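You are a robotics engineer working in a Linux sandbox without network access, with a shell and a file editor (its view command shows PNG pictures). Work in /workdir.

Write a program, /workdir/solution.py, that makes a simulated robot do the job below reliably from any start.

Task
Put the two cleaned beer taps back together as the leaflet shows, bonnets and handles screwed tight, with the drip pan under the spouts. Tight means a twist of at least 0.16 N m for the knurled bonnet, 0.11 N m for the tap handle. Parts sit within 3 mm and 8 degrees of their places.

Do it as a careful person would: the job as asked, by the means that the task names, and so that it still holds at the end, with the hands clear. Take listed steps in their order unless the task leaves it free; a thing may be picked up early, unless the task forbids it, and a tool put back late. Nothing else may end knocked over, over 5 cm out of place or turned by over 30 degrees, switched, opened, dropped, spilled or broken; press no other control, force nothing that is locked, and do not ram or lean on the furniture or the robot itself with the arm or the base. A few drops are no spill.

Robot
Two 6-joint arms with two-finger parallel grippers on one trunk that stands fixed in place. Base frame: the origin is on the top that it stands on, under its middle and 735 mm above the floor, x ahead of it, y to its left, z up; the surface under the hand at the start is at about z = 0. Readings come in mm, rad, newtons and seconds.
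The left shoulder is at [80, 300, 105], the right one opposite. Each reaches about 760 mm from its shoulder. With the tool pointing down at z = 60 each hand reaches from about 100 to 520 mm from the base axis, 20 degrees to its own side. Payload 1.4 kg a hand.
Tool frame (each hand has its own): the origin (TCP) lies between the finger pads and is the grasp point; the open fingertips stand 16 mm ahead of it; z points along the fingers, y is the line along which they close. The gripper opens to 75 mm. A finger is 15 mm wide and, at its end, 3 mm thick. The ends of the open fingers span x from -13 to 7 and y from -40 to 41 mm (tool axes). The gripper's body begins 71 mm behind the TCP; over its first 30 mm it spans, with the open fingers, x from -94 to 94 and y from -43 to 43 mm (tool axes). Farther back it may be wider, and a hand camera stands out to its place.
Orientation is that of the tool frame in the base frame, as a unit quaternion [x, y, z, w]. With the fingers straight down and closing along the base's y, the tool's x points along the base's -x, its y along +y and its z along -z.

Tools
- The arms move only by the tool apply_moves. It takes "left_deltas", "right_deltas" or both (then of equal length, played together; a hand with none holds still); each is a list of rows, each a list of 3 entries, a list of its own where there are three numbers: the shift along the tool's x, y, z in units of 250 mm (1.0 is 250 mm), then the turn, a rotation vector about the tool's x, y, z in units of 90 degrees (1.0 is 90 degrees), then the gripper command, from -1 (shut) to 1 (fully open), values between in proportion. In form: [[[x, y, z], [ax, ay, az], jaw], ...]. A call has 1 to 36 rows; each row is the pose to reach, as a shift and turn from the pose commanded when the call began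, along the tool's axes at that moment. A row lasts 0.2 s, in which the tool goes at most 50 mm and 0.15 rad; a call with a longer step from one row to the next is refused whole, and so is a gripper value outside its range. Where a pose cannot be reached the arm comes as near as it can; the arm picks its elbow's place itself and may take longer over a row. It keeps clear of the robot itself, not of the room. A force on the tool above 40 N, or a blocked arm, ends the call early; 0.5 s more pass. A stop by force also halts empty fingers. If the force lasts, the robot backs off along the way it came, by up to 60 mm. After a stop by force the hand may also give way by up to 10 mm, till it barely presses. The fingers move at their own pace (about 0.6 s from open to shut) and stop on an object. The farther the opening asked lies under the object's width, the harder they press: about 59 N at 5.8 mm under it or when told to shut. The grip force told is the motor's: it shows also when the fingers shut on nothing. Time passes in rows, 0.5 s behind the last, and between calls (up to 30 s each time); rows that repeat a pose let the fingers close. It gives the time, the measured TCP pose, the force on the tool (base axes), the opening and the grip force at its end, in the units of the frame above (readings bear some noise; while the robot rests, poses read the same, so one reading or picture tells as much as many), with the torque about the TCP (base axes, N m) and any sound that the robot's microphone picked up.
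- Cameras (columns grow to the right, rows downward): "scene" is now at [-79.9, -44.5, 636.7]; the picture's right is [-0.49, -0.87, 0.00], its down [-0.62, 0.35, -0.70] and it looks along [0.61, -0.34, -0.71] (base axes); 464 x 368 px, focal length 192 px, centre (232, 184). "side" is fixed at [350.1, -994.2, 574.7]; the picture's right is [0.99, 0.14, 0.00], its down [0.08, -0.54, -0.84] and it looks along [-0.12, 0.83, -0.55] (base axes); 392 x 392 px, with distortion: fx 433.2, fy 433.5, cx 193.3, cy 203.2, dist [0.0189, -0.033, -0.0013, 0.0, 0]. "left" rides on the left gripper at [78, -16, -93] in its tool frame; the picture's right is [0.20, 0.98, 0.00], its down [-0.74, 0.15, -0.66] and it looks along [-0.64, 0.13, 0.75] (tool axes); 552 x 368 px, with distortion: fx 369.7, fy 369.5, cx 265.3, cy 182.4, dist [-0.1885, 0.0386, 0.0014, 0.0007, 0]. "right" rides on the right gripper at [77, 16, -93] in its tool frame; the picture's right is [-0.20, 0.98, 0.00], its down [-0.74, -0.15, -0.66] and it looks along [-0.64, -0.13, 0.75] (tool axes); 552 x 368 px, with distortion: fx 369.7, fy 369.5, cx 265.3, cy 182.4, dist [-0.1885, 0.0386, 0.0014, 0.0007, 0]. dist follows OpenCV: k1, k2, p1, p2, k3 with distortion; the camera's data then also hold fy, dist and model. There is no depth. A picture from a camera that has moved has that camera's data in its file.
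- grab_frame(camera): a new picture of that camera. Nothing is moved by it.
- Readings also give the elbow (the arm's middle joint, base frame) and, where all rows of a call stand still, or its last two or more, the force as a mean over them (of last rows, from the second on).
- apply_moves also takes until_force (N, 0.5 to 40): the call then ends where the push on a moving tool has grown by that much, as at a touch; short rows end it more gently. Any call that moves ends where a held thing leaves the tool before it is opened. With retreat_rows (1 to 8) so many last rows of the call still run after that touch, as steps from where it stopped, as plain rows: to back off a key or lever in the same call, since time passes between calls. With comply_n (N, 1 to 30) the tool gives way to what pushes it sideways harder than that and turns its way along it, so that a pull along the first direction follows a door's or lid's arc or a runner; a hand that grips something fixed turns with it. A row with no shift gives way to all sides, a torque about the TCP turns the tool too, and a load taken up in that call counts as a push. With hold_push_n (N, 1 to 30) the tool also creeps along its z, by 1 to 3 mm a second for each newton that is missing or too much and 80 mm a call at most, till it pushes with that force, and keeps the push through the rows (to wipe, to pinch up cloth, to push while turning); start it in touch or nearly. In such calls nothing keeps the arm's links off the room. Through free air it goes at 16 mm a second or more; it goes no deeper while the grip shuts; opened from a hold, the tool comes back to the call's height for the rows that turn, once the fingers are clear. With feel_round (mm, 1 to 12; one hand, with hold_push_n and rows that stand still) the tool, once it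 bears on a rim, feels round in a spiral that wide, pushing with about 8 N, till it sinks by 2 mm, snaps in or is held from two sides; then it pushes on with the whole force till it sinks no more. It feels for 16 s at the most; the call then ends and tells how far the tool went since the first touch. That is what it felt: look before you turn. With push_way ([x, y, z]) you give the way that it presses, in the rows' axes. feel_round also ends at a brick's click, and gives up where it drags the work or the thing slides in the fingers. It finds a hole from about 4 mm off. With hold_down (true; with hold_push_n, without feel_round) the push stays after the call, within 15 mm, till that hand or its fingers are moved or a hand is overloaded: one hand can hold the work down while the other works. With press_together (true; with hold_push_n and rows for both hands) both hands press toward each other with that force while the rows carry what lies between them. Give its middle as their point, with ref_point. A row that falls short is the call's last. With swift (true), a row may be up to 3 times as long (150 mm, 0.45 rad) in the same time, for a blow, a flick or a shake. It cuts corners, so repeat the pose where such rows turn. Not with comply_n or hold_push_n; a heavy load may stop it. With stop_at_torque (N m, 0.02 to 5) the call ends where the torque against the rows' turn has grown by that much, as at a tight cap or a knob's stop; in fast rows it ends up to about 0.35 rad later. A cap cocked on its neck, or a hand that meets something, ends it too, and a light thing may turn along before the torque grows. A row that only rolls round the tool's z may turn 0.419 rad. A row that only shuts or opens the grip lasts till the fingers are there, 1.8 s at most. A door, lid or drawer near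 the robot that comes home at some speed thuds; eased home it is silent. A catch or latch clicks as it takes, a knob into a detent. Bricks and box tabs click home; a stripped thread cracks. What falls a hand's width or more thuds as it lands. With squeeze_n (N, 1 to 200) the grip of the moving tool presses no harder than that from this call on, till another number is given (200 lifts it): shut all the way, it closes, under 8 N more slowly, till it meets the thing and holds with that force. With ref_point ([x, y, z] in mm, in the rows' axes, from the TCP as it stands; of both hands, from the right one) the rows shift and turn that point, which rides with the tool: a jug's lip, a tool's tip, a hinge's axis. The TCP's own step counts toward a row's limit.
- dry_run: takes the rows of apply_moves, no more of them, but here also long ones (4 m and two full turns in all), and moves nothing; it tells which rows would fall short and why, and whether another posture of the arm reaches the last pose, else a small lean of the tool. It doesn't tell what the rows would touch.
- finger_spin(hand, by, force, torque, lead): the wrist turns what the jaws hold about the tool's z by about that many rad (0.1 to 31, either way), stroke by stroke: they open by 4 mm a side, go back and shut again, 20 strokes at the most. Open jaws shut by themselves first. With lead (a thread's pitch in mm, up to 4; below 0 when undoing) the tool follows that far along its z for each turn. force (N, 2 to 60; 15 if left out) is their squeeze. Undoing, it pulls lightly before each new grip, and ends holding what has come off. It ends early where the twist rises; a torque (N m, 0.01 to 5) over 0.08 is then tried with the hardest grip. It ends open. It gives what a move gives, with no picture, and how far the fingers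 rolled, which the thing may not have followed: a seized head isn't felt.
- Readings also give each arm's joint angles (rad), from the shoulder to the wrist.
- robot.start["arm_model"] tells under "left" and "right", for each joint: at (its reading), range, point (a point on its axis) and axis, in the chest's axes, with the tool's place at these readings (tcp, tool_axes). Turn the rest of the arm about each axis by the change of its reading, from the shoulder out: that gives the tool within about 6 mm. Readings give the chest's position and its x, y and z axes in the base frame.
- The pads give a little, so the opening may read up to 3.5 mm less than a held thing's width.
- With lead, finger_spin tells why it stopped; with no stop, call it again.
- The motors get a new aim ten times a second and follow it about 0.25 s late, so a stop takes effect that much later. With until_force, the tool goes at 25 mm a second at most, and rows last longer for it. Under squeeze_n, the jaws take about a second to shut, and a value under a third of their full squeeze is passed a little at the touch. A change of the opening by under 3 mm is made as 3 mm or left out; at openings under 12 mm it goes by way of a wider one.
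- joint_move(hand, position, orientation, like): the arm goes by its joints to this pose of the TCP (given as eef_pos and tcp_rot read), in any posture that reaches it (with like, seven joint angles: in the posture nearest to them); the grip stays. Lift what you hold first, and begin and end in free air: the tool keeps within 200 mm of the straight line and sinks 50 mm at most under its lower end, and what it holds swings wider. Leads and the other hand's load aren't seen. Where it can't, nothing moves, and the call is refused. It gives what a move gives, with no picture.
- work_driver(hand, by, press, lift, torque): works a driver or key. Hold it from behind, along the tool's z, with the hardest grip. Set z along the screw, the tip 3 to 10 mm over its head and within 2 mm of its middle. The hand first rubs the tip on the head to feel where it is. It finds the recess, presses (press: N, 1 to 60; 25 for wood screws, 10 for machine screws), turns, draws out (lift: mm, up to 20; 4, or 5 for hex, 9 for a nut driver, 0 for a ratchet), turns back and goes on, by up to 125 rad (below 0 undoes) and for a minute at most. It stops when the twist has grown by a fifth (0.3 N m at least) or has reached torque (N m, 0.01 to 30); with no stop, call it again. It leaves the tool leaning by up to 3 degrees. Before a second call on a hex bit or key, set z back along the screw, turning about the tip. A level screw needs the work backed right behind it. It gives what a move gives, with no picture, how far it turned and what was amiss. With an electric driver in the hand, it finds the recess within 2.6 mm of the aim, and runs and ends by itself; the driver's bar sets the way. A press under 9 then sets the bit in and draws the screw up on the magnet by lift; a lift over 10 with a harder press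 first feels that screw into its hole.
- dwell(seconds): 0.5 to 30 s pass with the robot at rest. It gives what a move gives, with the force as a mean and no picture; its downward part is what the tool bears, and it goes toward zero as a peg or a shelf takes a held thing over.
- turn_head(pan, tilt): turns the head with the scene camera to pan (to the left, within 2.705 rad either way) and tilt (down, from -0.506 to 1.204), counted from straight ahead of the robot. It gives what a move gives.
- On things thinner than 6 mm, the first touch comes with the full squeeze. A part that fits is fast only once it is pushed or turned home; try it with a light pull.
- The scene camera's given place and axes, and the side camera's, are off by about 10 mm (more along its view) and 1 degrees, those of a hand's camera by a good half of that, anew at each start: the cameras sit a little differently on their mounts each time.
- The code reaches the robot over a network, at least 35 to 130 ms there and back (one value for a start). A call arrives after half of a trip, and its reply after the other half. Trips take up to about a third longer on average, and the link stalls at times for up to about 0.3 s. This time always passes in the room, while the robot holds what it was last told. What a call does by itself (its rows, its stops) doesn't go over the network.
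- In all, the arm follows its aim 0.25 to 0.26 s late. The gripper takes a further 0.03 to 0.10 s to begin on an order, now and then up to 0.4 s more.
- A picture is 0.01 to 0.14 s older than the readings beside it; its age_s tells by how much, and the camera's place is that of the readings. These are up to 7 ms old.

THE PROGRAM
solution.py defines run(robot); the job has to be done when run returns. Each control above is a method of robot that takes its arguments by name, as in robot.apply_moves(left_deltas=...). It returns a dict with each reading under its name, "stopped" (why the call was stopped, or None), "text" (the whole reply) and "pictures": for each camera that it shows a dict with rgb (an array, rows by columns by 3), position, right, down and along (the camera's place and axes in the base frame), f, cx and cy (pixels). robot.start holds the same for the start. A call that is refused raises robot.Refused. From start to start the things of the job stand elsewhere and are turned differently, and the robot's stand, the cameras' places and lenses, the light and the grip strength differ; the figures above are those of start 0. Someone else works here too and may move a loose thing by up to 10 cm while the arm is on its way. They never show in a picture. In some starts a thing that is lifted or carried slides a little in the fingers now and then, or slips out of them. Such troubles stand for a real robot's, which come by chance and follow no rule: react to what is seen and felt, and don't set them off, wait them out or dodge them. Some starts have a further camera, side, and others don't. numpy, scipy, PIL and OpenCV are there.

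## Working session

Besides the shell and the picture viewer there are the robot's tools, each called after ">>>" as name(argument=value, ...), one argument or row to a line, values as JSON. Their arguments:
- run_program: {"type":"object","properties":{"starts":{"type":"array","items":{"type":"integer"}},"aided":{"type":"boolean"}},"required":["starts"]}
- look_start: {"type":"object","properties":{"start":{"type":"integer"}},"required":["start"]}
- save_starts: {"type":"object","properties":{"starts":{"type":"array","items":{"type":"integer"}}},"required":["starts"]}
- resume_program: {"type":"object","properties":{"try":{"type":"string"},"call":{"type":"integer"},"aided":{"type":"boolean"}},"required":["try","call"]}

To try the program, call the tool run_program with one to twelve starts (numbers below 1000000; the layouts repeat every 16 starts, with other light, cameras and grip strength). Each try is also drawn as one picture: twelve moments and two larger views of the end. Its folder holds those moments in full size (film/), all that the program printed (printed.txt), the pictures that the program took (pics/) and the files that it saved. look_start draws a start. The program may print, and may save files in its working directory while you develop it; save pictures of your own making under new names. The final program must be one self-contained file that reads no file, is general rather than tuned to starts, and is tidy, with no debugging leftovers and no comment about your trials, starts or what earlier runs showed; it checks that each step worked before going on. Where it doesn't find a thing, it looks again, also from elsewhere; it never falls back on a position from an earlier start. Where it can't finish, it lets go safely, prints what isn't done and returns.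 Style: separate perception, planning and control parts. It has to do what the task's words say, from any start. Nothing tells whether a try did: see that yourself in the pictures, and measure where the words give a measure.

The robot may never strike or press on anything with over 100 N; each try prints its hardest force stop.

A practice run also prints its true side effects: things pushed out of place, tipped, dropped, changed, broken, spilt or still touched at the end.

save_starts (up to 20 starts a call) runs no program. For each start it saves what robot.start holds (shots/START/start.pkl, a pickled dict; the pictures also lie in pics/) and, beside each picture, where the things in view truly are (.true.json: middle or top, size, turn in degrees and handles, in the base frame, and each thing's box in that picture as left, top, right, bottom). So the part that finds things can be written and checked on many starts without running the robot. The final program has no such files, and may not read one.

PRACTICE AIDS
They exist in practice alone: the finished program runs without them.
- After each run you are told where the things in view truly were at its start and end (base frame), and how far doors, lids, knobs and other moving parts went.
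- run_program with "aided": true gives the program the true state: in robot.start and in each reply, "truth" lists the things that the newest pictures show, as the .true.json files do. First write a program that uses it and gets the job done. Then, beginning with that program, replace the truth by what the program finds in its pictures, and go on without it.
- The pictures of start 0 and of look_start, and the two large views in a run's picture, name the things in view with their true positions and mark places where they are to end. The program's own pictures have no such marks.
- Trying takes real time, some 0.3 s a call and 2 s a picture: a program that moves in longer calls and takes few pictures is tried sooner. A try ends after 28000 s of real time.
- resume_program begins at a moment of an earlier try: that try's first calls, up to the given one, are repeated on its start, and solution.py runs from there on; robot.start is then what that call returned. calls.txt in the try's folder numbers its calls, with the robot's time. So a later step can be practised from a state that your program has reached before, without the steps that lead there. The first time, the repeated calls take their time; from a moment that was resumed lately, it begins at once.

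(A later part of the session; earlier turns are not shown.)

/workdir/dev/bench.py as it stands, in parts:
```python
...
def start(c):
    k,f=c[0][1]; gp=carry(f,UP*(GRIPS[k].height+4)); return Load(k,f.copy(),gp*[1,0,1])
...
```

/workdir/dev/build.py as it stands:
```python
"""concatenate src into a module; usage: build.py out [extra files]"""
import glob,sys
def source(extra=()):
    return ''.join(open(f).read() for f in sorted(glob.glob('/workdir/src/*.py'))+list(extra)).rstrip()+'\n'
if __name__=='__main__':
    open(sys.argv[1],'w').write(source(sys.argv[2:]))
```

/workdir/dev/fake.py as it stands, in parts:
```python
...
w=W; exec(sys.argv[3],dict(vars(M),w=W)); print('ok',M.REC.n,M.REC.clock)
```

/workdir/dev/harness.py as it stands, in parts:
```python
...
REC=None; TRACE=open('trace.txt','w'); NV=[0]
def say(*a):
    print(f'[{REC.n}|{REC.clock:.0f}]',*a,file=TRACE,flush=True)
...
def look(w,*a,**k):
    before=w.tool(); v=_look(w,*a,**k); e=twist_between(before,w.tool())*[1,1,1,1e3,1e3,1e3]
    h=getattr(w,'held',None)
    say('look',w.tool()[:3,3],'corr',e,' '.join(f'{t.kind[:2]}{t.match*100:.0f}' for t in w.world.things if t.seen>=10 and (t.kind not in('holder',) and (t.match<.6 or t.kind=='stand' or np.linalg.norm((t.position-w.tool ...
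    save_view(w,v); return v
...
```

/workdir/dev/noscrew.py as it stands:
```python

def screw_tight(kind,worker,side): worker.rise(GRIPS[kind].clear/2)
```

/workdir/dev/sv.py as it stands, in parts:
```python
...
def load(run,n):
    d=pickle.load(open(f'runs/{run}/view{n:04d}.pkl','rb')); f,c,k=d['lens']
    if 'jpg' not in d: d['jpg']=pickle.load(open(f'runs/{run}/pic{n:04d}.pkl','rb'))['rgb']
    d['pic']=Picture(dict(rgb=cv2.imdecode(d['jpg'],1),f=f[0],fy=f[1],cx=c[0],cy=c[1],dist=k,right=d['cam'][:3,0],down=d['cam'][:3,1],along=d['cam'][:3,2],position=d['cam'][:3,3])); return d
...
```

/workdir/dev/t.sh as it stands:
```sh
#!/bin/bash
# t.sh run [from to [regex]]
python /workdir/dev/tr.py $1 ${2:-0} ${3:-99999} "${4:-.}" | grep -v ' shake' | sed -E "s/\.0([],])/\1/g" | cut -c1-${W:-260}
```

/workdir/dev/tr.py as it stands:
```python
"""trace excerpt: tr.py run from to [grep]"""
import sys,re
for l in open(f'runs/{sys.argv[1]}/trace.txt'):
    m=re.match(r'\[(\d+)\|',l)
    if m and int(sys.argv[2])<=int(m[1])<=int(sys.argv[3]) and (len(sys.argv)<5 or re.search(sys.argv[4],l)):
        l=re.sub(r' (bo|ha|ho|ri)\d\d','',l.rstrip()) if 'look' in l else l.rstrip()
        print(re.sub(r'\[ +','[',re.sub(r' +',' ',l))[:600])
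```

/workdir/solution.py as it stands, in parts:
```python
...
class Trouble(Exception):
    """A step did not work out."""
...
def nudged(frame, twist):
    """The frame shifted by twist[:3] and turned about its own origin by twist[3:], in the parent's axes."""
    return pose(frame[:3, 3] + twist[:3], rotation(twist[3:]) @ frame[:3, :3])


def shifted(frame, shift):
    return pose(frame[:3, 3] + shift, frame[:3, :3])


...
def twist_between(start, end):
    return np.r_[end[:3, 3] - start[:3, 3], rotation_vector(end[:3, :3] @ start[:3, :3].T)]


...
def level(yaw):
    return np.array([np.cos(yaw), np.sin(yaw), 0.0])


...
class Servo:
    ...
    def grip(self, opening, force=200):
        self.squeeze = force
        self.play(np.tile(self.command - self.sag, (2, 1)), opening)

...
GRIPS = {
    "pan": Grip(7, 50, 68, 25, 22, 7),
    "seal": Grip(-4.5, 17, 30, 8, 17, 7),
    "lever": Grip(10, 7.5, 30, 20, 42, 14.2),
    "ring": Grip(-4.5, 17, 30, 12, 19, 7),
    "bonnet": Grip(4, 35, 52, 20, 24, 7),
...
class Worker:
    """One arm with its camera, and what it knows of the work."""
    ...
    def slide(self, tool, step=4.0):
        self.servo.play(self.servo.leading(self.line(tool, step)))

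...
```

```bash
cd /workdir && export PYTHONPATH=$PYTHONPATH:dev && cat > dev/e10.py <<'E'

# forced drops and forced put-backs
import os
def _seed(): return int(np.asarray(REC.start['pictures']['right']['rgb']).sum())
def _drop(w,kind):
    say('FORCED DROP',kind); w.servo.grip(GRIPS[kind].opening); w.servo.grip(0,20); w.look()
_tft=take_for_tap; SEEN={}
def take_for_tap(w,kind,side,*a):
    tool=_tft(w,kind,side,*a); SEEN[kind,side]=SEEN.get((kind,side),0)+1
    if SEEN[kind,side]==1:
        rng=np.random.default_rng(REC.n+_seed())
        if kind=='seal' or (kind in('ring','bonnet') and rng.random()<.7):
            w.slide(shifted(w.tool(),level(rng.uniform(0,6.28))*rng.uniform(5,28))); _drop(w,kind)
        else:
            say('FORCED PUT BACK',kind); raise Trouble('forced')
    return tool
_settle=Worker.settle
def settle(w,tool,*a,**k):
    if w.held and w.held.kind=='pan' and 'pan' not in SEEN:
        SEEN['pan']=1; f=np.random.default_rng(_seed()).uniform(-.1,1.1); say('fraction',f,os.getcwd())
        _settle(w,nudged(w.tool(),f*twist_between(w.tool(),tool)),*a,**k); _drop(w,'pan')
    return _settle(w,tool,*a,**k)
Worker.settle=settle
E
python dev/build.py solution.py dev/harness.py dev/noscrew.py dev/e10.py && python dev/fake.py 029_start28 pan "
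p=w.find('pan')[0]; print(w.room_for(p).stops_tips(by_tip(p.point(z=7),0,0)), [w.room_for(p).stops_tips(by_tip(w.stand.point(x,0,z),1.57,0)) for x,z in ((-112,7),(-112,14.5),(-122,7),(-126,7))], len(w.plan.around(w.stand.point(-120))), [len(w.plan.around(t.position)) for t in w.world.things])
for k,pi in (('seal',.08),('ring',.2),('bonnet',.2),('handle',.4),('lever',.15)):
  for t in w.world.of_kind(k): print(k,[round(w.plan.ease(t.point(z=grip_height(t)),y,pi,w.room_for(t)),1) for y in w.plan.bearing(t.position)+TURNS])
" | sed 's/np.float64//g'
```

```text
False [True, False, True, False] 3 [2, 5, 3, 2, 5, 5, 5, 5, 4, 4, 5, 5, 4, 5]
seal [(32.5), (32.5), (32.5), (32.5), (32.5)]
seal [(33.3), (33.3), (33.3), (27.2), (33.3)]
ring [(32.1), (32.1), (32.1), (32.1), (32.1)]
ring [(32.1), (32.1), (32.1), (32.1), (32.1)]
bonnet [(32.2), (32.2), (32.2), (32.2), (32.2)]
bonnet [(32.2), (32.2), (32.2), (32.2), (32.2)]
handle [(41.6), (41.6), (19.8), (41.6), -inf]
handle [(41.6), (21.4), (41.6), -inf, (41.6)]
lever [(41.6), (29.5), (41.6), -inf, (41.6)]
lever [(41.6), (41.6), (40.2), (41.6), -inf]
ok 0 0
```

>>> run_program(
  starts=[28,39,40,43,45,47,31,32],
  aided=true,
)

```text
start 28: the program ran to its end; ended at 136 s after 73 calls; force stops 0; side effects: none; picture: runs/030_start28/film.png
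truly, at the start (base frame, mm): tap seal middle [280.0, -100.0, 19.0], turned -90.0 degrees; tap lever middle [355.0, -101.0, 42.0], turned -90.0 degrees; bearing ring middle [280.0, -35.0, 20.0], turned -90.0 degrees; tap seal middle [280.0, -420.0, 19.0], turned -90.0 degrees; tap lever middle [355.0, -421.0, 42.0], turned 0.0 degrees; bearing ring middle [280.0, -485.0, 20.0], turned -90.0 degrees; drip pan middle [350.0, -570.0, 18.0], turned 0.0 degrees; knurled bonnet middle [360.0, -20.0, 19.0], turned -90.0 degrees; tap handle middle [440.0, -61.0, 53.0], turned -90.0 degrees; knurled bonnet middle [360.0, -500.0, 19.0], turned -90.0 degrees; tap handle middle [440.0, -461.0, 53.0], turned -90.0 degrees; wash basket middle [355.0, 302.0, 50.0], turned 0.0 degrees; tap leaflet middle [653.0, 89.0, 133.0], turned -90.0 degrees; tap board middle [350.0, -261.0, 13.0], turned -90.0 degrees; tap stand middle [378.0, -264.0, 77.0], turned -90.0 degrees; small wooden bin middle [425.0, -790.0, 38.0], turned -90.0 degrees
truly, at the end (base frame, mm): tap seal middle [280.0, -100.0, 19.0], turned -90.0 degrees; tap lever middle [355.0, -101.0, 42.0], turned -90.0 degrees; bearing ring middle [280.0, -35.0, 20.0], turned -90.0 degrees; tap seal middle [280.0, -420.0, 19.0], turned -90.0 degrees; tap lever middle [355.0, -421.0, 42.0], turned 0.0 degrees; bearing ring middle [280.0, -485.0, 20.0], turned -90.0 degrees; drip pan middle [217.0, -272.0, 21.0], turned -172.0 degrees; knurled bonnet middle [360.0, -20.0, 19.0], turned -90.0 degrees; tap handle middle [440.0, -61.0, 53.0], turned -90.0 degrees; knurled bonnet middle [360.0, -500.0, 19.0], turned -90.0 degrees; tap handle middle [440.0, -461.0, 53.0], turned -90.0 degrees; wash basket middle [355.0, 302.0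, 50.0], turned 0.0 degrees; tap board middle [350.0, -261.0, 13.0], turned -90.0 degrees; tap stand middle [378.0, -264.0, 77.0], turned -90.0 degrees; tap leaflet middle [653.0, 89.0, 133.0], turned -90.0 degrees
Stopped because row 1 steps farther than a row can; nothing moved. Not done: drip pan, seal of the right tap, seal of the left tap, lever of the right tap, lever of the left tap, ring of the right tap, ring of the left tap, bonnet of the right tap, bonnet of the left tap, handle of the right tap, handle of the left tap.
The hand could not withdraw: a pose is out of reach.
real 153 cpu 29 calls 73

start 39: the program ran to its end; ended at 436 s after 259 calls; force stops 0; side effects: none; picture: runs/030_start39/film.png
truly, at the start (base frame, mm): tap lever middle [355.0, -100.0, 42.0], turned -90.0 degrees; bearing ring middle [280.0, -35.0, 20.0], turned -90.0 degrees; tap seal middle [280.0, -420.0, 19.0], turned -90.0 degrees; tap lever middle [355.0, -420.0, 42.0], turned 0.0 degrees; bearing ring middle [280.0, -485.0, 20.0], turned -90.0 degrees; drip pan middle [350.0, -570.0, 18.0], turned 0.0 degrees; knurled bonnet middle [360.0, -20.0, 19.0], turned -90.0 degrees; tap handle middle [440.0, -60.0, 53.0], turned -90.0 degrees; knurled bonnet middle [360.0, -500.0, 19.0], turned -90.0 degrees; tap handle middle [440.0, -460.0, 53.0], turned -90.0 degrees; wash basket middle [355.0, 302.0, 50.0], turned 0.0 degrees; tap board middle [350.0, -260.0, 13.0], turned -90.0 degrees; tap leaflet middle [636.0, 2.0, 133.0], turned -90.0 degrees; tap stand middle [380.0, -260.0, 77.0], turned -90.0 degrees; small wooden bin middle [425.0, -790.0, 38.0], turned -90.0 degrees
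truly, at the end (base frame, mm): tap lever middle [355.0, -100.0, 42.0], turned -90.0 degrees; bearing ring middle [280.0, -35.0, 20.0], turned -90.0 degrees; tap seal middle [287.0, -429.0, 16.0], turned -96.0 degrees; tap lever middle [355.0, -420.0, 42.0], turned 0.0 degrees; bearing ring middle [280.0, -485.0, 20.0], turned -90.0 degrees; drip pan middle [332.0, -261.0, 32.0], turned 90.0 degrees; knurled bonnet middle [360.0, -20.0, 19.0], turned -90.0 degrees; tap handle middle [440.0, -60.0, 53.0], turned -90.0 degrees; knurled bonnet middle [360.0, -500.0, 19.0], turned -90.0 degrees; tap handle middle [440.0, -460.0, 53.0], turned -90.0 degrees; wash basket middle [355.0, 302.0, 50.0], turned 0.0 degrees; tap stand middle [380.0, -260.0, 77.0], turned -90.0 degrees; tap board middle [350.0, -260.0, 13.0], turned -90.0 degrees; tap leaflet middle [636.0, 2.0, 133.0], turned -90.0 degrees
Stopped because a seal was not found. Not done: seal of the right tap, seal of the left tap, lever of the right tap, lever of the left tap, ring of the right tap, ring of the left tap, bonnet of the right tap, bonnet of the left tap, handle of the right tap, handle of the left tap.
real 436 cpu 58 calls 259

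start 40: the program ran to its end; ended at 494 s after 244 calls; force stops 0; side effects: none; picture: runs/030_start40/film.png
truly, at the start (base frame, mm): tap lever middle [355.0, -100.0, 42.0], turned -90.0 degrees; tap seal middle [280.0, -420.0, 19.0], turned -90.0 degrees; tap lever middle [355.0, -420.0, 42.0], turned 0.0 degrees; bearing ring middle [280.0, -485.0, 20.0], turned -90.0 degrees; drip pan middle [350.0, -570.0, 18.0], turned 0.0 degrees; knurled bonnet middle [360.0, -20.0, 19.0], turned -90.0 degrees; tap handle middle [440.0, -60.0, 53.0], turned -90.0 degrees; knurled bonnet middle [360.0, -500.0, 19.0], turned -90.0 degrees; tap handle middle [440.0, -460.0, 53.0], turned -90.0 degrees; wash basket middle [355.0, 302.0, 50.0], turned 0.0 degrees; tap leaflet middle [636.0, 128.0, 133.0], turned -90.0 degrees; tap board middle [350.0, -260.0, 13.0], turned -90.0 degrees; small wooden bin middle [425.0, -790.0, 38.0], turned -90.0 degrees; tap stand middle [380.0, -260.0, 77.0], turned -90.0 degrees
truly, at the end (base frame, mm): tap lever middle [355.0, -100.0, 42.0], turned -90.0 degrees; tap seal middle [280.0, -439.0, 11.0], turned -73.0 degrees; tap lever middle [355.0, -420.0, 42.0], turned 0.0 degrees; bearing ring middle [280.0, -485.0, 20.0], turned -90.0 degrees; drip pan middle [331.0, -261.0, 32.0], turned 90.0 degrees; knurled bonnet middle [360.0, -20.0, 19.0], turned -90.0 degrees; tap handle middle [440.0, -60.0, 53.0], turned -90.0 degrees; knurled bonnet middle [360.0, -500.0, 19.0], turned -90.0 degrees; tap handle middle [440.0, -460.0, 53.0], turned -90.0 degrees; wash basket middle [355.0, 302.0, 50.0], turned 0.0 degrees; tap stand middle [380.0, -260.0, 77.0], turned -90.0 degrees; tap board middle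 [350.0, -260.0, 13.0], turned -90.0 degrees; tap leaflet middle [636.0, 128.0, 133.0], turned -90.0 degrees
Stopped because the seal is not where it should be. Not done: seal of the right tap, seal of the left tap, lever of the right tap, lever of the left tap, ring of the right tap, ring of the left tap, bonnet of the right tap, bonnet of the left tap, handle of the right tap, handle of the left tap.
real 654 cpu 63 calls 244

start 43: the program ran to its end; ended at 483 s after 295 calls; force stops 0; side effects: none; picture: runs/030_start43/film.png
truly, at the start (base frame, mm): tap lever middle [354.0, -101.0, 42.0], turned -90.0 degrees; tap seal middle [279.0, -421.0, 19.0], turned -90.0 degrees; tap lever middle [354.0, -421.0, 42.0], turned 0.0 degrees; bearing ring middle [279.0, -486.0, 20.0], turned -90.0 degrees; drip pan middle [349.0, -571.0, 18.0], turned 0.0 degrees; knurled bonnet middle [359.0, -21.0, 19.0], turned -90.0 degrees; tap handle middle [439.0, -61.0, 53.0], turned -90.0 degrees; knurled bonnet middle [359.0, -501.0, 19.0], turned -90.0 degrees; tap handle middle [439.0, -461.0, 53.0], turned -90.0 degrees; wash basket middle [355.0, 302.0, 50.0], turned 0.0 degrees; tap leaflet middle [642.0, 47.0, 133.0], turned -86.0 degrees; tap board middle [349.0, -261.0, 13.0], turned -90.0 degrees; tap stand middle [378.0, -264.0, 77.0], turned -90.0 degrees; small wooden bin middle [425.0, -790.0, 38.0], turned -90.0 degrees
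truly, at the end (base frame, mm): tap lever middle [354.0, -101.0, 42.0], turned -90.0 degrees; tap seal middle [276.0, -431.0, 16.0], turned -83.0 degrees; tap lever middle [354.0, -421.0, 42.0], turned 0.0 degrees; bearing ring middle [279.0, -486.0, 20.0], turned -90.0 degrees; drip pan middle [330.0, -265.0, 32.0], turned 90.0 degrees; knurled bonnet middle [359.0, -21.0, 19.0], turned -90.0 degrees; tap handle middle [439.0, -61.0, 53.0], turned -90.0 degrees; knurled bonnet middle [359.0, -501.0, 19.0], turned -90.0 degrees; tap handle middle [439.0, -461.0, 53.0], turned -90.0 degrees; wash basket middle [355.0, 302.0, 50.0], turned 0.0 degrees; tap stand middle [378.0, -264.0, 77.0], turned -90.0 degrees; tap board middle [349.0, -261.0, 13.0], turned -90.0 degrees; tap leaflet middle [642.0, 47.0, 133.0], turned -86.0 degrees
Stopped because a seal was not found. Not done: seal of the right tap, seal of the left tap, lever of the right tap, lever of the left tap, ring of the right tap, ring of the left tap, bonnet of the right tap, bonnet of the left tap, handle of the right tap, handle of the left tap.
real 419 cpu 65 calls 295

start 45: the program ran to its end; ended at 467 s after 287 calls; force stops 0; side effects: none; picture: runs/030_start45/film.png
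truly, at the start (base frame, mm): tap lever middle [355.0, -100.0, 42.0], turned -90.0 degrees; bearing ring middle [280.0, -35.0, 20.0], turned -90.0 degrees; tap seal middle [280.0, -420.0, 19.0], turned -90.0 degrees; tap lever middle [355.0, -420.0, 42.0], turned 0.0 degrees; bearing ring middle [280.0, -485.0, 20.0], turned -90.0 degrees; drip pan middle [350.0, -570.0, 18.0], turned 0.0 degrees; knurled bonnet middle [360.0, -20.0, 19.0], turned -90.0 degrees; tap handle middle [440.0, -60.0, 53.0], turned -90.0 degrees; knurled bonnet middle [360.0, -500.0, 19.0], turned -90.0 degrees; tap handle middle [440.0, -460.0, 53.0], turned -90.0 degrees; wash basket middle [355.0, 302.0, 50.0], turned 0.0 degrees; tap leaflet middle [621.0, 25.0, 133.0], turned -91.0 degrees; tap board middle [350.0, -260.0, 13.0], turned -90.0 degrees; tap stand middle [380.0, -260.0, 77.0], turned -90.0 degrees; small wooden bin middle [425.0, -790.0, 38.0], turned -90.0 degrees
truly, at the end (base frame, mm): tap lever middle [355.0, -100.0, 42.0], turned -90.0 degrees; bearing ring middle [280.0, -35.0, 20.0], turned -90.0 degrees; tap seal middle [289.0, -420.0, 17.0], turned -89.0 degrees; tap lever middle [355.0, -420.0, 42.0], turned 0.0 degrees; bearing ring middle [280.0, -485.0, 20.0], turned -90.0 degrees; drip pan middle [332.0, -260.0, 32.0], turned 90.0 degrees; knurled bonnet middle [360.0, -20.0, 19.0], turned -90.0 degrees; tap handle middle [440.0, -60.0, 53.0], turned -90.0 degrees; knurled bonnet middle [360.0, -500.0, 19.0], turned -90.0 degrees; tap handle middle [440.0, -460.0, 53.0], turned -90.0 degrees; wash basket middle [355.0, 302.0, 50.0], turned 0.0 degrees; tap stand middle [380.0, -260.0, 77.0], turned -90.0 degrees; tap board middle [350.0, -260.0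, 13.0], turned -90.0 degrees; tap leaflet middle [621.0, 25.0, 133.0], turned -91.0 degrees
Stopped because a seal was not found. Not done: seal of the right tap, seal of the left tap, lever of the right tap, lever of the left tap, ring of the right tap, ring of the left tap, bonnet of the right tap, bonnet of the left tap, handle of the right tap, handle of the left tap.
real 431 cpu 61 calls 287

start 47: the program ran to its end; ended at 1472 s after 755 calls; force stops 0; side effects: none; picture: runs/030_start47/film.png
truly, at the start (base frame, mm): tap seal middle [280.0, -100.0, 19.0], turned -90.0 degrees; tap lever middle [355.0, -100.0, 42.0], turned -90.0 degrees; bearing ring middle [280.0, -35.0, 20.0], turned -90.0 degrees; tap seal middle [280.0, -420.0, 19.0], turned -90.0 degrees; tap lever middle [355.0, -420.0, 42.0], turned 0.0 degrees; bearing ring middle [280.0, -485.0, 20.0], turned -90.0 degrees; drip pan middle [350.0, -570.0, 18.0], turned 0.0 degrees; knurled bonnet middle [360.0, -20.0, 19.0], turned -90.0 degrees; tap handle middle [440.0, -60.0, 53.0], turned -90.0 degrees; knurled bonnet middle [360.0, -500.0, 19.0], turned -90.0 degrees; tap handle middle [440.0, -460.0, 53.0], turned -90.0 degrees; wash basket middle [355.0, 302.0, 50.0], turned 0.0 degrees; tap leaflet middle [634.0, 125.0, 133.0], turned -90.0 degrees; tap board middle [350.0, -260.0, 13.0], turned -90.0 degrees; small wooden bin middle [425.0, -790.0, 38.0], turned -90.0 degrees; tap stand middle [380.0, -260.0, 77.0], turned -90.0 degrees
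truly, at the end (base frame, mm): tap seal middle [372.0, -212.0, 133.0], turned 3.0 degrees; tap lever middle [372.0, -212.0, 152.0], turned -90.0 degrees; bearing ring middle [371.0, -212.0, 146.0], turned 112.0 degrees; tap seal middle [372.0, -308.0, 133.0], turned -71.0 degrees; tap lever middle [372.0, -308.0, 152.0], turned -90.0 degrees; bearing ring middle [372.0, -308.0, 146.0], turned -52.0 degrees; drip pan middle [332.0, -258.0, 32.0], turned 90.0 degrees; knurled bonnet middle [372.0, -212.0, 147.0], turned -118.0 degrees; tap handle middle [372.0, -212.0, 218.0], turned -105.0 degrees; knurled bonnet middle [372.0, -308.0, 147.0], turned -46.0 degrees; tap handle middle [372.0, -308.0, 218.0], turned -68.0 degrees; wash basket middle [355.0, 302.0, 50.0], turned 0.0 degrees; tap stand middle [380.0, -260.0, 77.0], turned -90.0 degrees; tap board middle [350.0, -260.0, 13.0], turned -90.0 degrees; tap leaflet middle [634.0, 125.0, 133.0], turned -90.0 degrees
Both taps are put together and the drip pan is in place.
real 1604 cpu 168 calls 755

start 31: the program ran to its end; ended at 538 s after 287 calls; force stops 0; side effects: none; picture: runs/030_start31/film.png
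truly, at the start (base frame, mm): tap lever middle [355.0, -100.0, 42.0], turned -90.0 degrees; tap seal middle [280.0, -420.0, 19.0], turned -90.0 degrees; tap lever middle [355.0, -420.0, 42.0], turned 0.0 degrees; bearing ring middle [280.0, -485.0, 20.0], turned -90.0 degrees; drip pan middle [350.0, -570.0, 18.0], turned 0.0 degrees; knurled bonnet middle [360.0, -20.0, 19.0], turned -90.0 degrees; tap handle middle [440.0, -60.0, 53.0], turned -90.0 degrees; knurled bonnet middle [360.0, -500.0, 19.0], turned -90.0 degrees; tap handle middle [440.0, -460.0, 53.0], turned -90.0 degrees; wash basket middle [355.0, 302.0, 50.0], turned 0.0 degrees; tap leaflet middle [634.0, 125.0, 133.0], turned -90.0 degrees; tap board middle [350.0, -260.0, 13.0], turned -90.0 degrees; tap stand middle [380.0, -260.0, 77.0], turned -90.0 degrees; small wooden bin middle [425.0, -790.0, 38.0], turned -90.0 degrees
truly, at the end (base frame, mm): tap lever middle [355.0, -100.0, 42.0], turned -90.0 degrees; tap seal middle [257.0, -410.0, 11.0], turned -90.0 degrees; tap lever middle [355.0, -420.0, 42.0], turned 0.0 degrees; bearing ring middle [280.0, -485.0, 20.0], turned -90.0 degrees; drip pan middle [332.0, -260.0, 32.0], turned 90.0 degrees; knurled bonnet middle [360.0, -20.0, 19.0], turned -90.0 degrees; tap handle middle [440.0, -60.0, 53.0], turned -90.0 degrees; knurled bonnet middle [360.0, -500.0, 19.0], turned -90.0 degrees; tap handle middle [440.0, -460.0, 53.0], turned -90.0 degrees; wash basket middle [355.0, 302.0, 50.0], turned 0.0 degrees; tap stand middle [380.0, -260.0, 77.0], turned -90.0 degrees; tap board middle [350.0, -260.0, 13.0], turned -90.0 degrees; tap leaflet middle [634.0, 125.0, 133.0], turned -90.0 degrees
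Stopped because a pose is out of reach. Not done: seal of the right tap, seal of the left tap, lever of the right tap, lever of the left tap, ring of the right tap, ring of the left tap, bonnet of the right tap, bonnet of the left tap, handle of the right tap, handle of the left tap.
real 625 cpu 61 calls 287

start 32: the program ran to its end; ended at 585 s after 306 calls; force stops 0; side effects: none; picture: runs/030_start32/film.png
truly, at the start (base frame, mm): tap seal middle [280.0, -420.0, 19.0], turned -90.0 degrees; tap lever middle [355.0, -420.0, 42.0], turned 0.0 degrees; bearing ring middle [280.0, -485.0, 20.0], turned -90.0 degrees; drip pan middle [350.0, -570.0, 18.0], turned 0.0 degrees; knurled bonnet middle [360.0, -20.0, 19.0], turned -90.0 degrees; tap handle middle [440.0, -60.0, 53.0], turned -90.0 degrees; knurled bonnet middle [360.0, -500.0, 19.0], turned -90.0 degrees; tap handle middle [440.0, -460.0, 53.0], turned -90.0 degrees; wash basket middle [355.0, 302.0, 50.0], turned 0.0 degrees; tap leaflet middle [641.0, 87.0, 133.0], turned -84.0 degrees; tap board middle [350.0, -260.0, 13.0], turned -90.0 degrees; tap stand middle [380.0, -260.0, 77.0], turned -90.0 degrees; small wooden bin middle [425.0, -790.0, 38.0], turned -90.0 degrees
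truly, at the end (base frame, mm): tap seal middle [274.0, -405.0, 11.0], turned -41.0 degrees; tap lever middle [355.0, -420.0, 42.0], turned 0.0 degrees; bearing ring middle [280.0, -485.0, 20.0], turned -90.0 degrees; drip pan middle [332.0, -261.0, 32.0], turned 90.0 degrees; knurled bonnet middle [360.0, -20.0, 19.0], turned -90.0 degrees; tap handle middle [440.0, -60.0, 53.0], turned -90.0 degrees; knurled bonnet middle [360.0, -500.0, 19.0], turned -90.0 degrees; tap handle middle [440.0, -460.0, 53.0], turned -90.0 degrees; wash basket middle [355.0, 302.0, 50.0], turned 0.0 degrees; tap stand middle [380.0, -260.0, 77.0], turned -90.0 degrees; tap board middle [350.0, -260.0, 13.0], turned -90.0 degrees; tap leaflet middle [641.0, 87.0, 133.0], turned -84.0 degrees
Stopped because the seal is not where it should be. Not done: seal of the right tap, seal of the left tap, lever of the right tap, lever of the left tap, ring of the right tap, ring of the left tap, bonnet of the right tap, bonnet of the left tap, handle of the right tap, handle of the left tap.
real 795 cpu 59 calls 306
```

```bash
cd /workdir && export PYTHONPATH=$PYTHONPATH:dev
python dev/ev.py 030 | sed 's/T: //g; s/the //g; s/; commanded pose is now measured one//g' | cut -c1-620; W=200 dev/t.sh 030_start28 44 80
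```

```text
030_start28 [52] pan at [253, -265, 18] tilt 0; [53] pan is not in fingers; [72] a pose is out of reach; [73] pan at [217, -272, 21] tilt 8
030_start31 [44] !! apply_moves ['stopped in row 8 (right hand): held thing left tool']; [45] arm stopped in row 8 (right hand): held thing left tool; [69] pan is not in fingers; [81] pan at [296, -262, 37] tilt 47; [120] seal is not in fingers; [140] a pose is out of reach
030_start32 [55] pan at [264, -260, 18] tilt 0; [56] pan is not in fingers; [62] pan lies before plate; [130] seal is not in fingers; [193] seal is not where it should be
030_start39 [55] pan is not in fingers; [66] pan at [296, -262, 35] tilt 43; [69] pan at [297, -262, 39] tilt 50; [104] seal is not in fingers; [142] a seal was not found
030_start40 [54] pan is not in fingers; [66] pan at [295, -262, 35] tilt 44; [69] pan at [297, -262, 39] tilt 52; [106] seal is not in fingers; [129] a pose is out of reach; [241] seal is not where it should be
030_start43 [53] pan at [262, -264, 18] tilt 0; [54] pan is not in fingers; [60] pan lies before plate; [140] seal is not in fingers; [178] a seal was not found
030_start45 [53] pan at [268, -262, 18] tilt 0; [54] pan is not in fingers; [60] pan lies before plate; [132] seal is not in fingers; [170] a seal was not found
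030_start47 [50] !! apply_moves ['stopped in row 6 (right hand): held thing left tool']; [50] pan at [356, -576, 18] tilt 0; [51] arm stopped in row 6 (right hand): held thing left tool; [72] pan at [266, -261, 18] tilt 0; [73] pan is not in fingers; [79] pan lies before plate; [152] seal is not in fingers; [190] seal at [371, -308, 133] tilt 0; [378] forced; [452] ring is not in fingers; [507] forced; [628] handle is not where it should be; [645] forced
[44|66] look [342.4 -578.6 22.5] corr [0.2 0.1 -0. -0.2 -0.2 0.5] held [0.4 -0.1 22.4] [-0.5 0.2 -57.3] 0.75 151
[45|69] slide err [0.1 0.1 6.3 -7.9 -6.6 0.4] F [-3.7 2.4 -3.9]
[46|69] look [342.6 -579.5 46.2] corr [0.4 -0.8 -0. -2.6 -2. -1. ] held [0.6 -0.2 22.4] [-0.5 0.3 -57.3] 0.71 153
[49|82] look [240.3 -270.5 59.4] corr [-2.5 0.7 -0.8 -5.5 3.9 -0.3] st69 held [0.8 -0.3 22.3] [-0.2 0.4 -57.3] 0.72 152
[49|82] fraction -0.0036911884148330826 /workdir/runs/030_start28
[51|89] trim 0 [1.41, -0.35, 0.68]
[51|89] FORCED DROP pan
[52|90] grip (68,) 67.8 0.1
[53|95] grip (0, 20) 0.0 16.4
[53|95] TROUBLE the pan is not in the fingers <- bring_pan settle _drop look look
[54|97] grip (30,) 30.0 0.1
[55|99] slide err [0.4 -0.6 1.9 -2.2 3.1 -1.4] F [-0.3 -3.5 -4.2]
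[57|101] look [225.1 -327. 138.5] corr [1.2 -1. 0.1 -5.5 -7. -2.4] st68
[60|112] look [246. -269.6 89.8] corr [-0.4 0.4 0.7 3.3 -2.7 7.8] st66 pa81
[62|113] look [240.5 -270. 43.7] corr [-0.9 -0.2 -0.5 -0.5 0.3 -3.3] st68 pa80
[63|117] glide err [2. -0.1 1. 0.1 -15.2 0. ] F [2.7 -0.8 -0.7]
[64|117] look [246.8 -270.6 21.7] corr [0.8 -0.2 -0.2 -0.9 -1.6 -0.8] st55 pa78
[65|121] trim 1 [0.5, 0.06, -0.16]
[66|123] grip (0, 25) 49.7 21.8
[67|123] look [248.7 -271.7 22. ] corr [1.1 -1. -1.2 -4.8 -2.2 -8.4] st68 held [-0. 0. 23.3] [-0. 0.1 -57.3] 0.77 151
[68|125] slide err [0.5 0.1 1.8 0.1 0.8 0.1] F [0.6 0.5 -5.5]
[69|125] look [248. -270.8 50.3] corr [-0.2 0.9 0.1 2.1 -0.7 4.8] st66 held [0. 0. 23.3] [-0. 0.2 -57.3] 0.74 151
[72|134] TROUBLE a pose is out of reach <- rise g slide line reach
[73|136] grip (75,) 74.8 0.1
```

```bash
cd /workdir && export PYTHONPATH=$PYTHONPATH:dev && W=150 dev/t.sh 030_start31 124 141;  W=150 dev/t.sh 030_start32 134 194 | grep -v "glide\|slide"; W=150 dev/t.sh 030_start47 624 634; python - <<'E'
import pickle
L=pickle.load(open('runs/030_start28/log.pkl','rb'))
for n,k,r in L[-6:]: print(n,k,r.get('right_joint angles'),r.get('right_eef_pos'))
E
```

```text
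[124|258] look [203.5 -382.1 138.4] corr [0.3 0.3 0.1 -1.3 -1.2 3.5] st79
[126|260] look [242.2 -406.4 81.7] corr [-0.3 0.1 0.1 0.5 0.5 -1.3] st80 se84
[128|261] look [249.6 -409.1 34.8] corr [0.3 -0.4 -0.1 -0.4 -0.5 -1.5] st81 pa57 se83
[129|265] glide err [1.7 -1.4 0.1 -4.1 -4.2 0.1] F [-0.6 0.7 -0.6]
[130|265] look [251.7 -410.8 16.8] corr [0.2 -0.2 -0. -0.4 -0.2 -0.5] st80 pa43 se82
[131|268] trim 1 [0.04, -0.29, 0.1]
[132|269] grip (16, 8) 17.6 0.1
[133|269] look [253.3 -411.7 16.7] corr [0.2 0.2 0. -0.5 -0.4 1.8] st81 pa48 held [-0.3 0.1 16.3] [-4. 0. -57.2] 0.81 79
[134|271] slide err [0.4 -0.8 1.2 -1.7 -2.3 -1.9] F [-1.4 -1.2 -5. ]
[135|271] look [252.4 -411.1 35.2] corr [-0.5 -0.2 -0.3 0.4 1.1 -1.9] st81 pa46 held [1. 0.4 33. ] [-4.8 -0.3 -57.1] 0.83 99
[136|271] look [252.5 -411.2 35.1] corr [0.1 -0.1 -0. -0.5 -0.3 0. ] st82 pa56 held [-0.5 0.2 34.1] [-3. -0.3 -57.2] 0.82 97
[138|275] look [331. -306.1 197. ] corr [-0.9 0.7 0.5 1.6 1.3 2.2] st78 pa85 held [-0.5 0.2 34.1] [-3. -0.3 -57.2] 0.45 97
[140|276] look [366.3 -308.1 181.2] corr [-0.2 0.1 0.1 -0.8 -0.5 -0.3] st79 held [-0.5 0.2 34.1] [-3. -0.3 -57.2] 0.39 86
[140|276] TROUBLE a pose is out of reach <- bring_seal line_up aim above reach
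[141|279] slide err [0.9 -0.5 2.2 -1.4 -11.3 -0.4] F [-0.3 -0.6 -4. ]
[134|262] look [213.1 -384.1 140.1] corr [0.6 -0.5 0.1 -3.5 -2.3 0.8] st79
[136|265] look [255.6 -400.4 82. ] corr [-0.2 0.4 0.1 0.2 0.5 3.2] st78 se85
[138|266] look [258.5 -403.1 33.8] corr [-1.4 0.2 -0.1 1.5 2.7 -4.1] st72 se81
[140|270] look [263.9 -406.8 17.6] corr [1.2 0.2 0.3 -1.2 -3.5 3.2] st67 se70
[145|285] trim 5 [-0.92, -0.99, -0.51]
[146|286] grip (16, 8) 17.7 0.1
[147|286] look [263.1 -408. 17.3] corr [0.4 0.6 -0.2 3.3 2.2 -8.5] st73 held [-0.5 0.1 16.6] [-4.1 -0. -57.2] 0.74 83
[149|289] look [259.9 -410.8 35.8] corr [-0.4 -0.5 -0. 0.2 0.6 1.1] st75 held [-0.5 0.1 16.6] [-4.1 -0. -57.2] 0.46 78
[150|289] look [259.9 -410.9 35.8] corr [-0. -0. 0. 0.4 -0.3 0.5] st74 held [-0.5 0.1 16.6] [-4.1 -0. -57.2] 0.49 78
[150|289] TROUBLE the seal is not in the fingers <- run carry_out carry_out put_on_tap bring_seal
[151|291] grip (32.7,) 32.6 0.0
[154|295] look [207.1 -383.6 140.4] corr [0.1 -0.2 -0.4 -3.7 -0.2 -1.2] st79
[156|298] look [252.1 -402.8 81.8] corr [0.5 -0.1 0.4 -3.2 -1.6 7. ] st76 se84
[158|299] look [254.1 -404.7 34.5] corr [-1.5 0.1 0.1 3. 4. -6.1] st73 se80
[160|303] look [262.1 -408.5 17.8] corr [1.5 0.3 0.4 -0.3 -4.5 2. ] st75 se76
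[165|317] trim 5 [-0.77, 0.8, -1]
[166|319] grip (16, 8) 15.6 1.0
[167|319] look [260.3 -411.3 17.9] corr [-0.7 -0.8 -0.1 -0.1 1.1 -3.9] st74 held [1. -0. 17.4] [-4.7 -0.1 -57.1] 0.61 72
[169|321] look [260.9 -411.4 35.2] corr [0.2 0.4 -0.4 0.8 0.4 2.1] st76 held [0.9 -0. 17.6] [-4.7 -0.2 -57.1] 0.7 73
[170|321] look [260.7 -411.3 35. ] corr [-0.2 0.1 -0.2 0.4 0.6 0.2] st76 held [0.5 -0. 19.4] [-4.7 -0.4 -57.1] 0.74 72
[172|326] look [325.3 -315.1 181.7] corr [-0.7 -0.1 0.9 -0.1 -2.1 1.9] st77 pa78 held [0.5 -0. 19.4] [-4.7 -0.4 -57.1] 0.38 71
[174|328] look [358.1 -317.3 164.7] corr [-0.1 -0.4 -0.5 -0.9 1.2 0.3] st78 held [0.5 -0. 19.4] [-4.7 -0.4 -57.1] 0.43 85
[177|337] trim 2 [-0.33, 0.02, -0.48]
[178|338] dip 3.4957346591783107 at [-9.2 -48. 139.4] F [-3.4 -0.8 -2.2]
[179|338] look [359.5 -315.9 158.6] corr [0.8 -0.2 -0.1 0. -2. -0.2] st75 held [0.5 -0. 19.4] [-4.7 -0.4 -57.1] 0.35 68
[180|341] trim 1 [0.13, 0.09, -0.69]
[181|341] look [358.5 -315.5 159. ] corr [-0.3 0.3 -0.3 -0.1 1.9 1. ] st75 held [0.5 -0. 19.4] [-4.7 -0.4 -57.1] 0.46 78
[183|347] trim 2 [-0.22, -0.25, 0.18]
[184|347] look [359. -315.6 158.9] corr [-0.1 -0.1 0.1 -0.1 0.2 -0.9] st77 held [0.5 -0. 19.4] [-4.7 -0.4 -57.1] 0.4 68
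[185|350] dip 7.241468422596796 at [-8.5 -47.8 136.6] F [-2.7 1.1 0.5]
[186|352] grip (30,) 29.6 0.0
[186|352] let go []
[186|352] CHECKPOINT seal-1f call 186
[189|354] look [320.9 -312.9 189.8] corr [0.4 0.4 0.5 -0.6 -2.3 3.1] st75 pa85 se24
[189|354] seal state None []
[191|357] look [326.7 -297.5 191.1] corr [-0.9 0. -0.4 -2.1 4.2 3.8] st75 pa76 se24
[191|357] seal state None []
[193|360] look [323.1 -324.2 189.7] corr [0.5 -0.4 0.4 1.6 -3. -8.8] st72 pa85 se28
[193|360] seal state None []
[193|360] TROUBLE the seal is not where it should be <- carry_out carry_out fin seat_seal miss
[194|362] grip (65.6,) 65.6 0.1
[624|1188] slide err [0.3 -0.4 2.2 0.7 1.1 0.3] F [-7.9 -3. -5.7]
[624|1188] DONE bonnet1 bonnet [-8.5 47.9 128.3] [-0.1 -0.1 -0. ] 0.0 [('bonnet', [372, -212, 147], -118, 0, [137, 157]), ('bonnet', [372, -308, 147],
[624|1188] CHECKPOINT handle-1 call 624
[626|1195] look [394.1 -440. 147. ] corr [-0.1 -0.6 0. 0.2 -0.7 -0.9]
[628|1197] look [431. -454.2 104.8] corr [-0. -0.1 -0.1 -0.1 0.2 -0.1]
[628|1197] TROUBLE the handle is not where it should be <- bring_handle take_for_tap take_for_tap take miss
[629|1199] grip (61.8,) 61.6 0.0
[630|1201] slide err [-0.1 0.1 1.2 3.3 6.6 1.5] F [-9.3 3.6 -5.8]
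[632|1203] look [385.8 -436.6 139.9] corr [0.5 -1.2 0.7 -2.8 -4.1 -2.6] st70
[634|1205] look [394.2 -440. 141.9] corr [-0.6 0.7 -1.1 2. 4.7 1.5]
67 grab_frame None None
68 apply_moves [-0.07, -0.283, 0.0, 2.33, 1.093, 1.557, 1.55] [253.7, -267.1, 59.8]
69 grab_frame None None
70 apply_moves [0.264, -0.469, 0.0, 2.402, 1.011, 1.676, 0.166] [213.4, -269.5, 65.8]
71 joint_move [0.262, -0.469, 0.0, 2.402, 1.011, 1.676, 0.164] [213.4, -269.6, 65.8]
73 apply_moves [0.262, -0.468, 0.0, 2.402, 1.011, 1.676, 0.164] [213.4, -269.7, 65.8]
```

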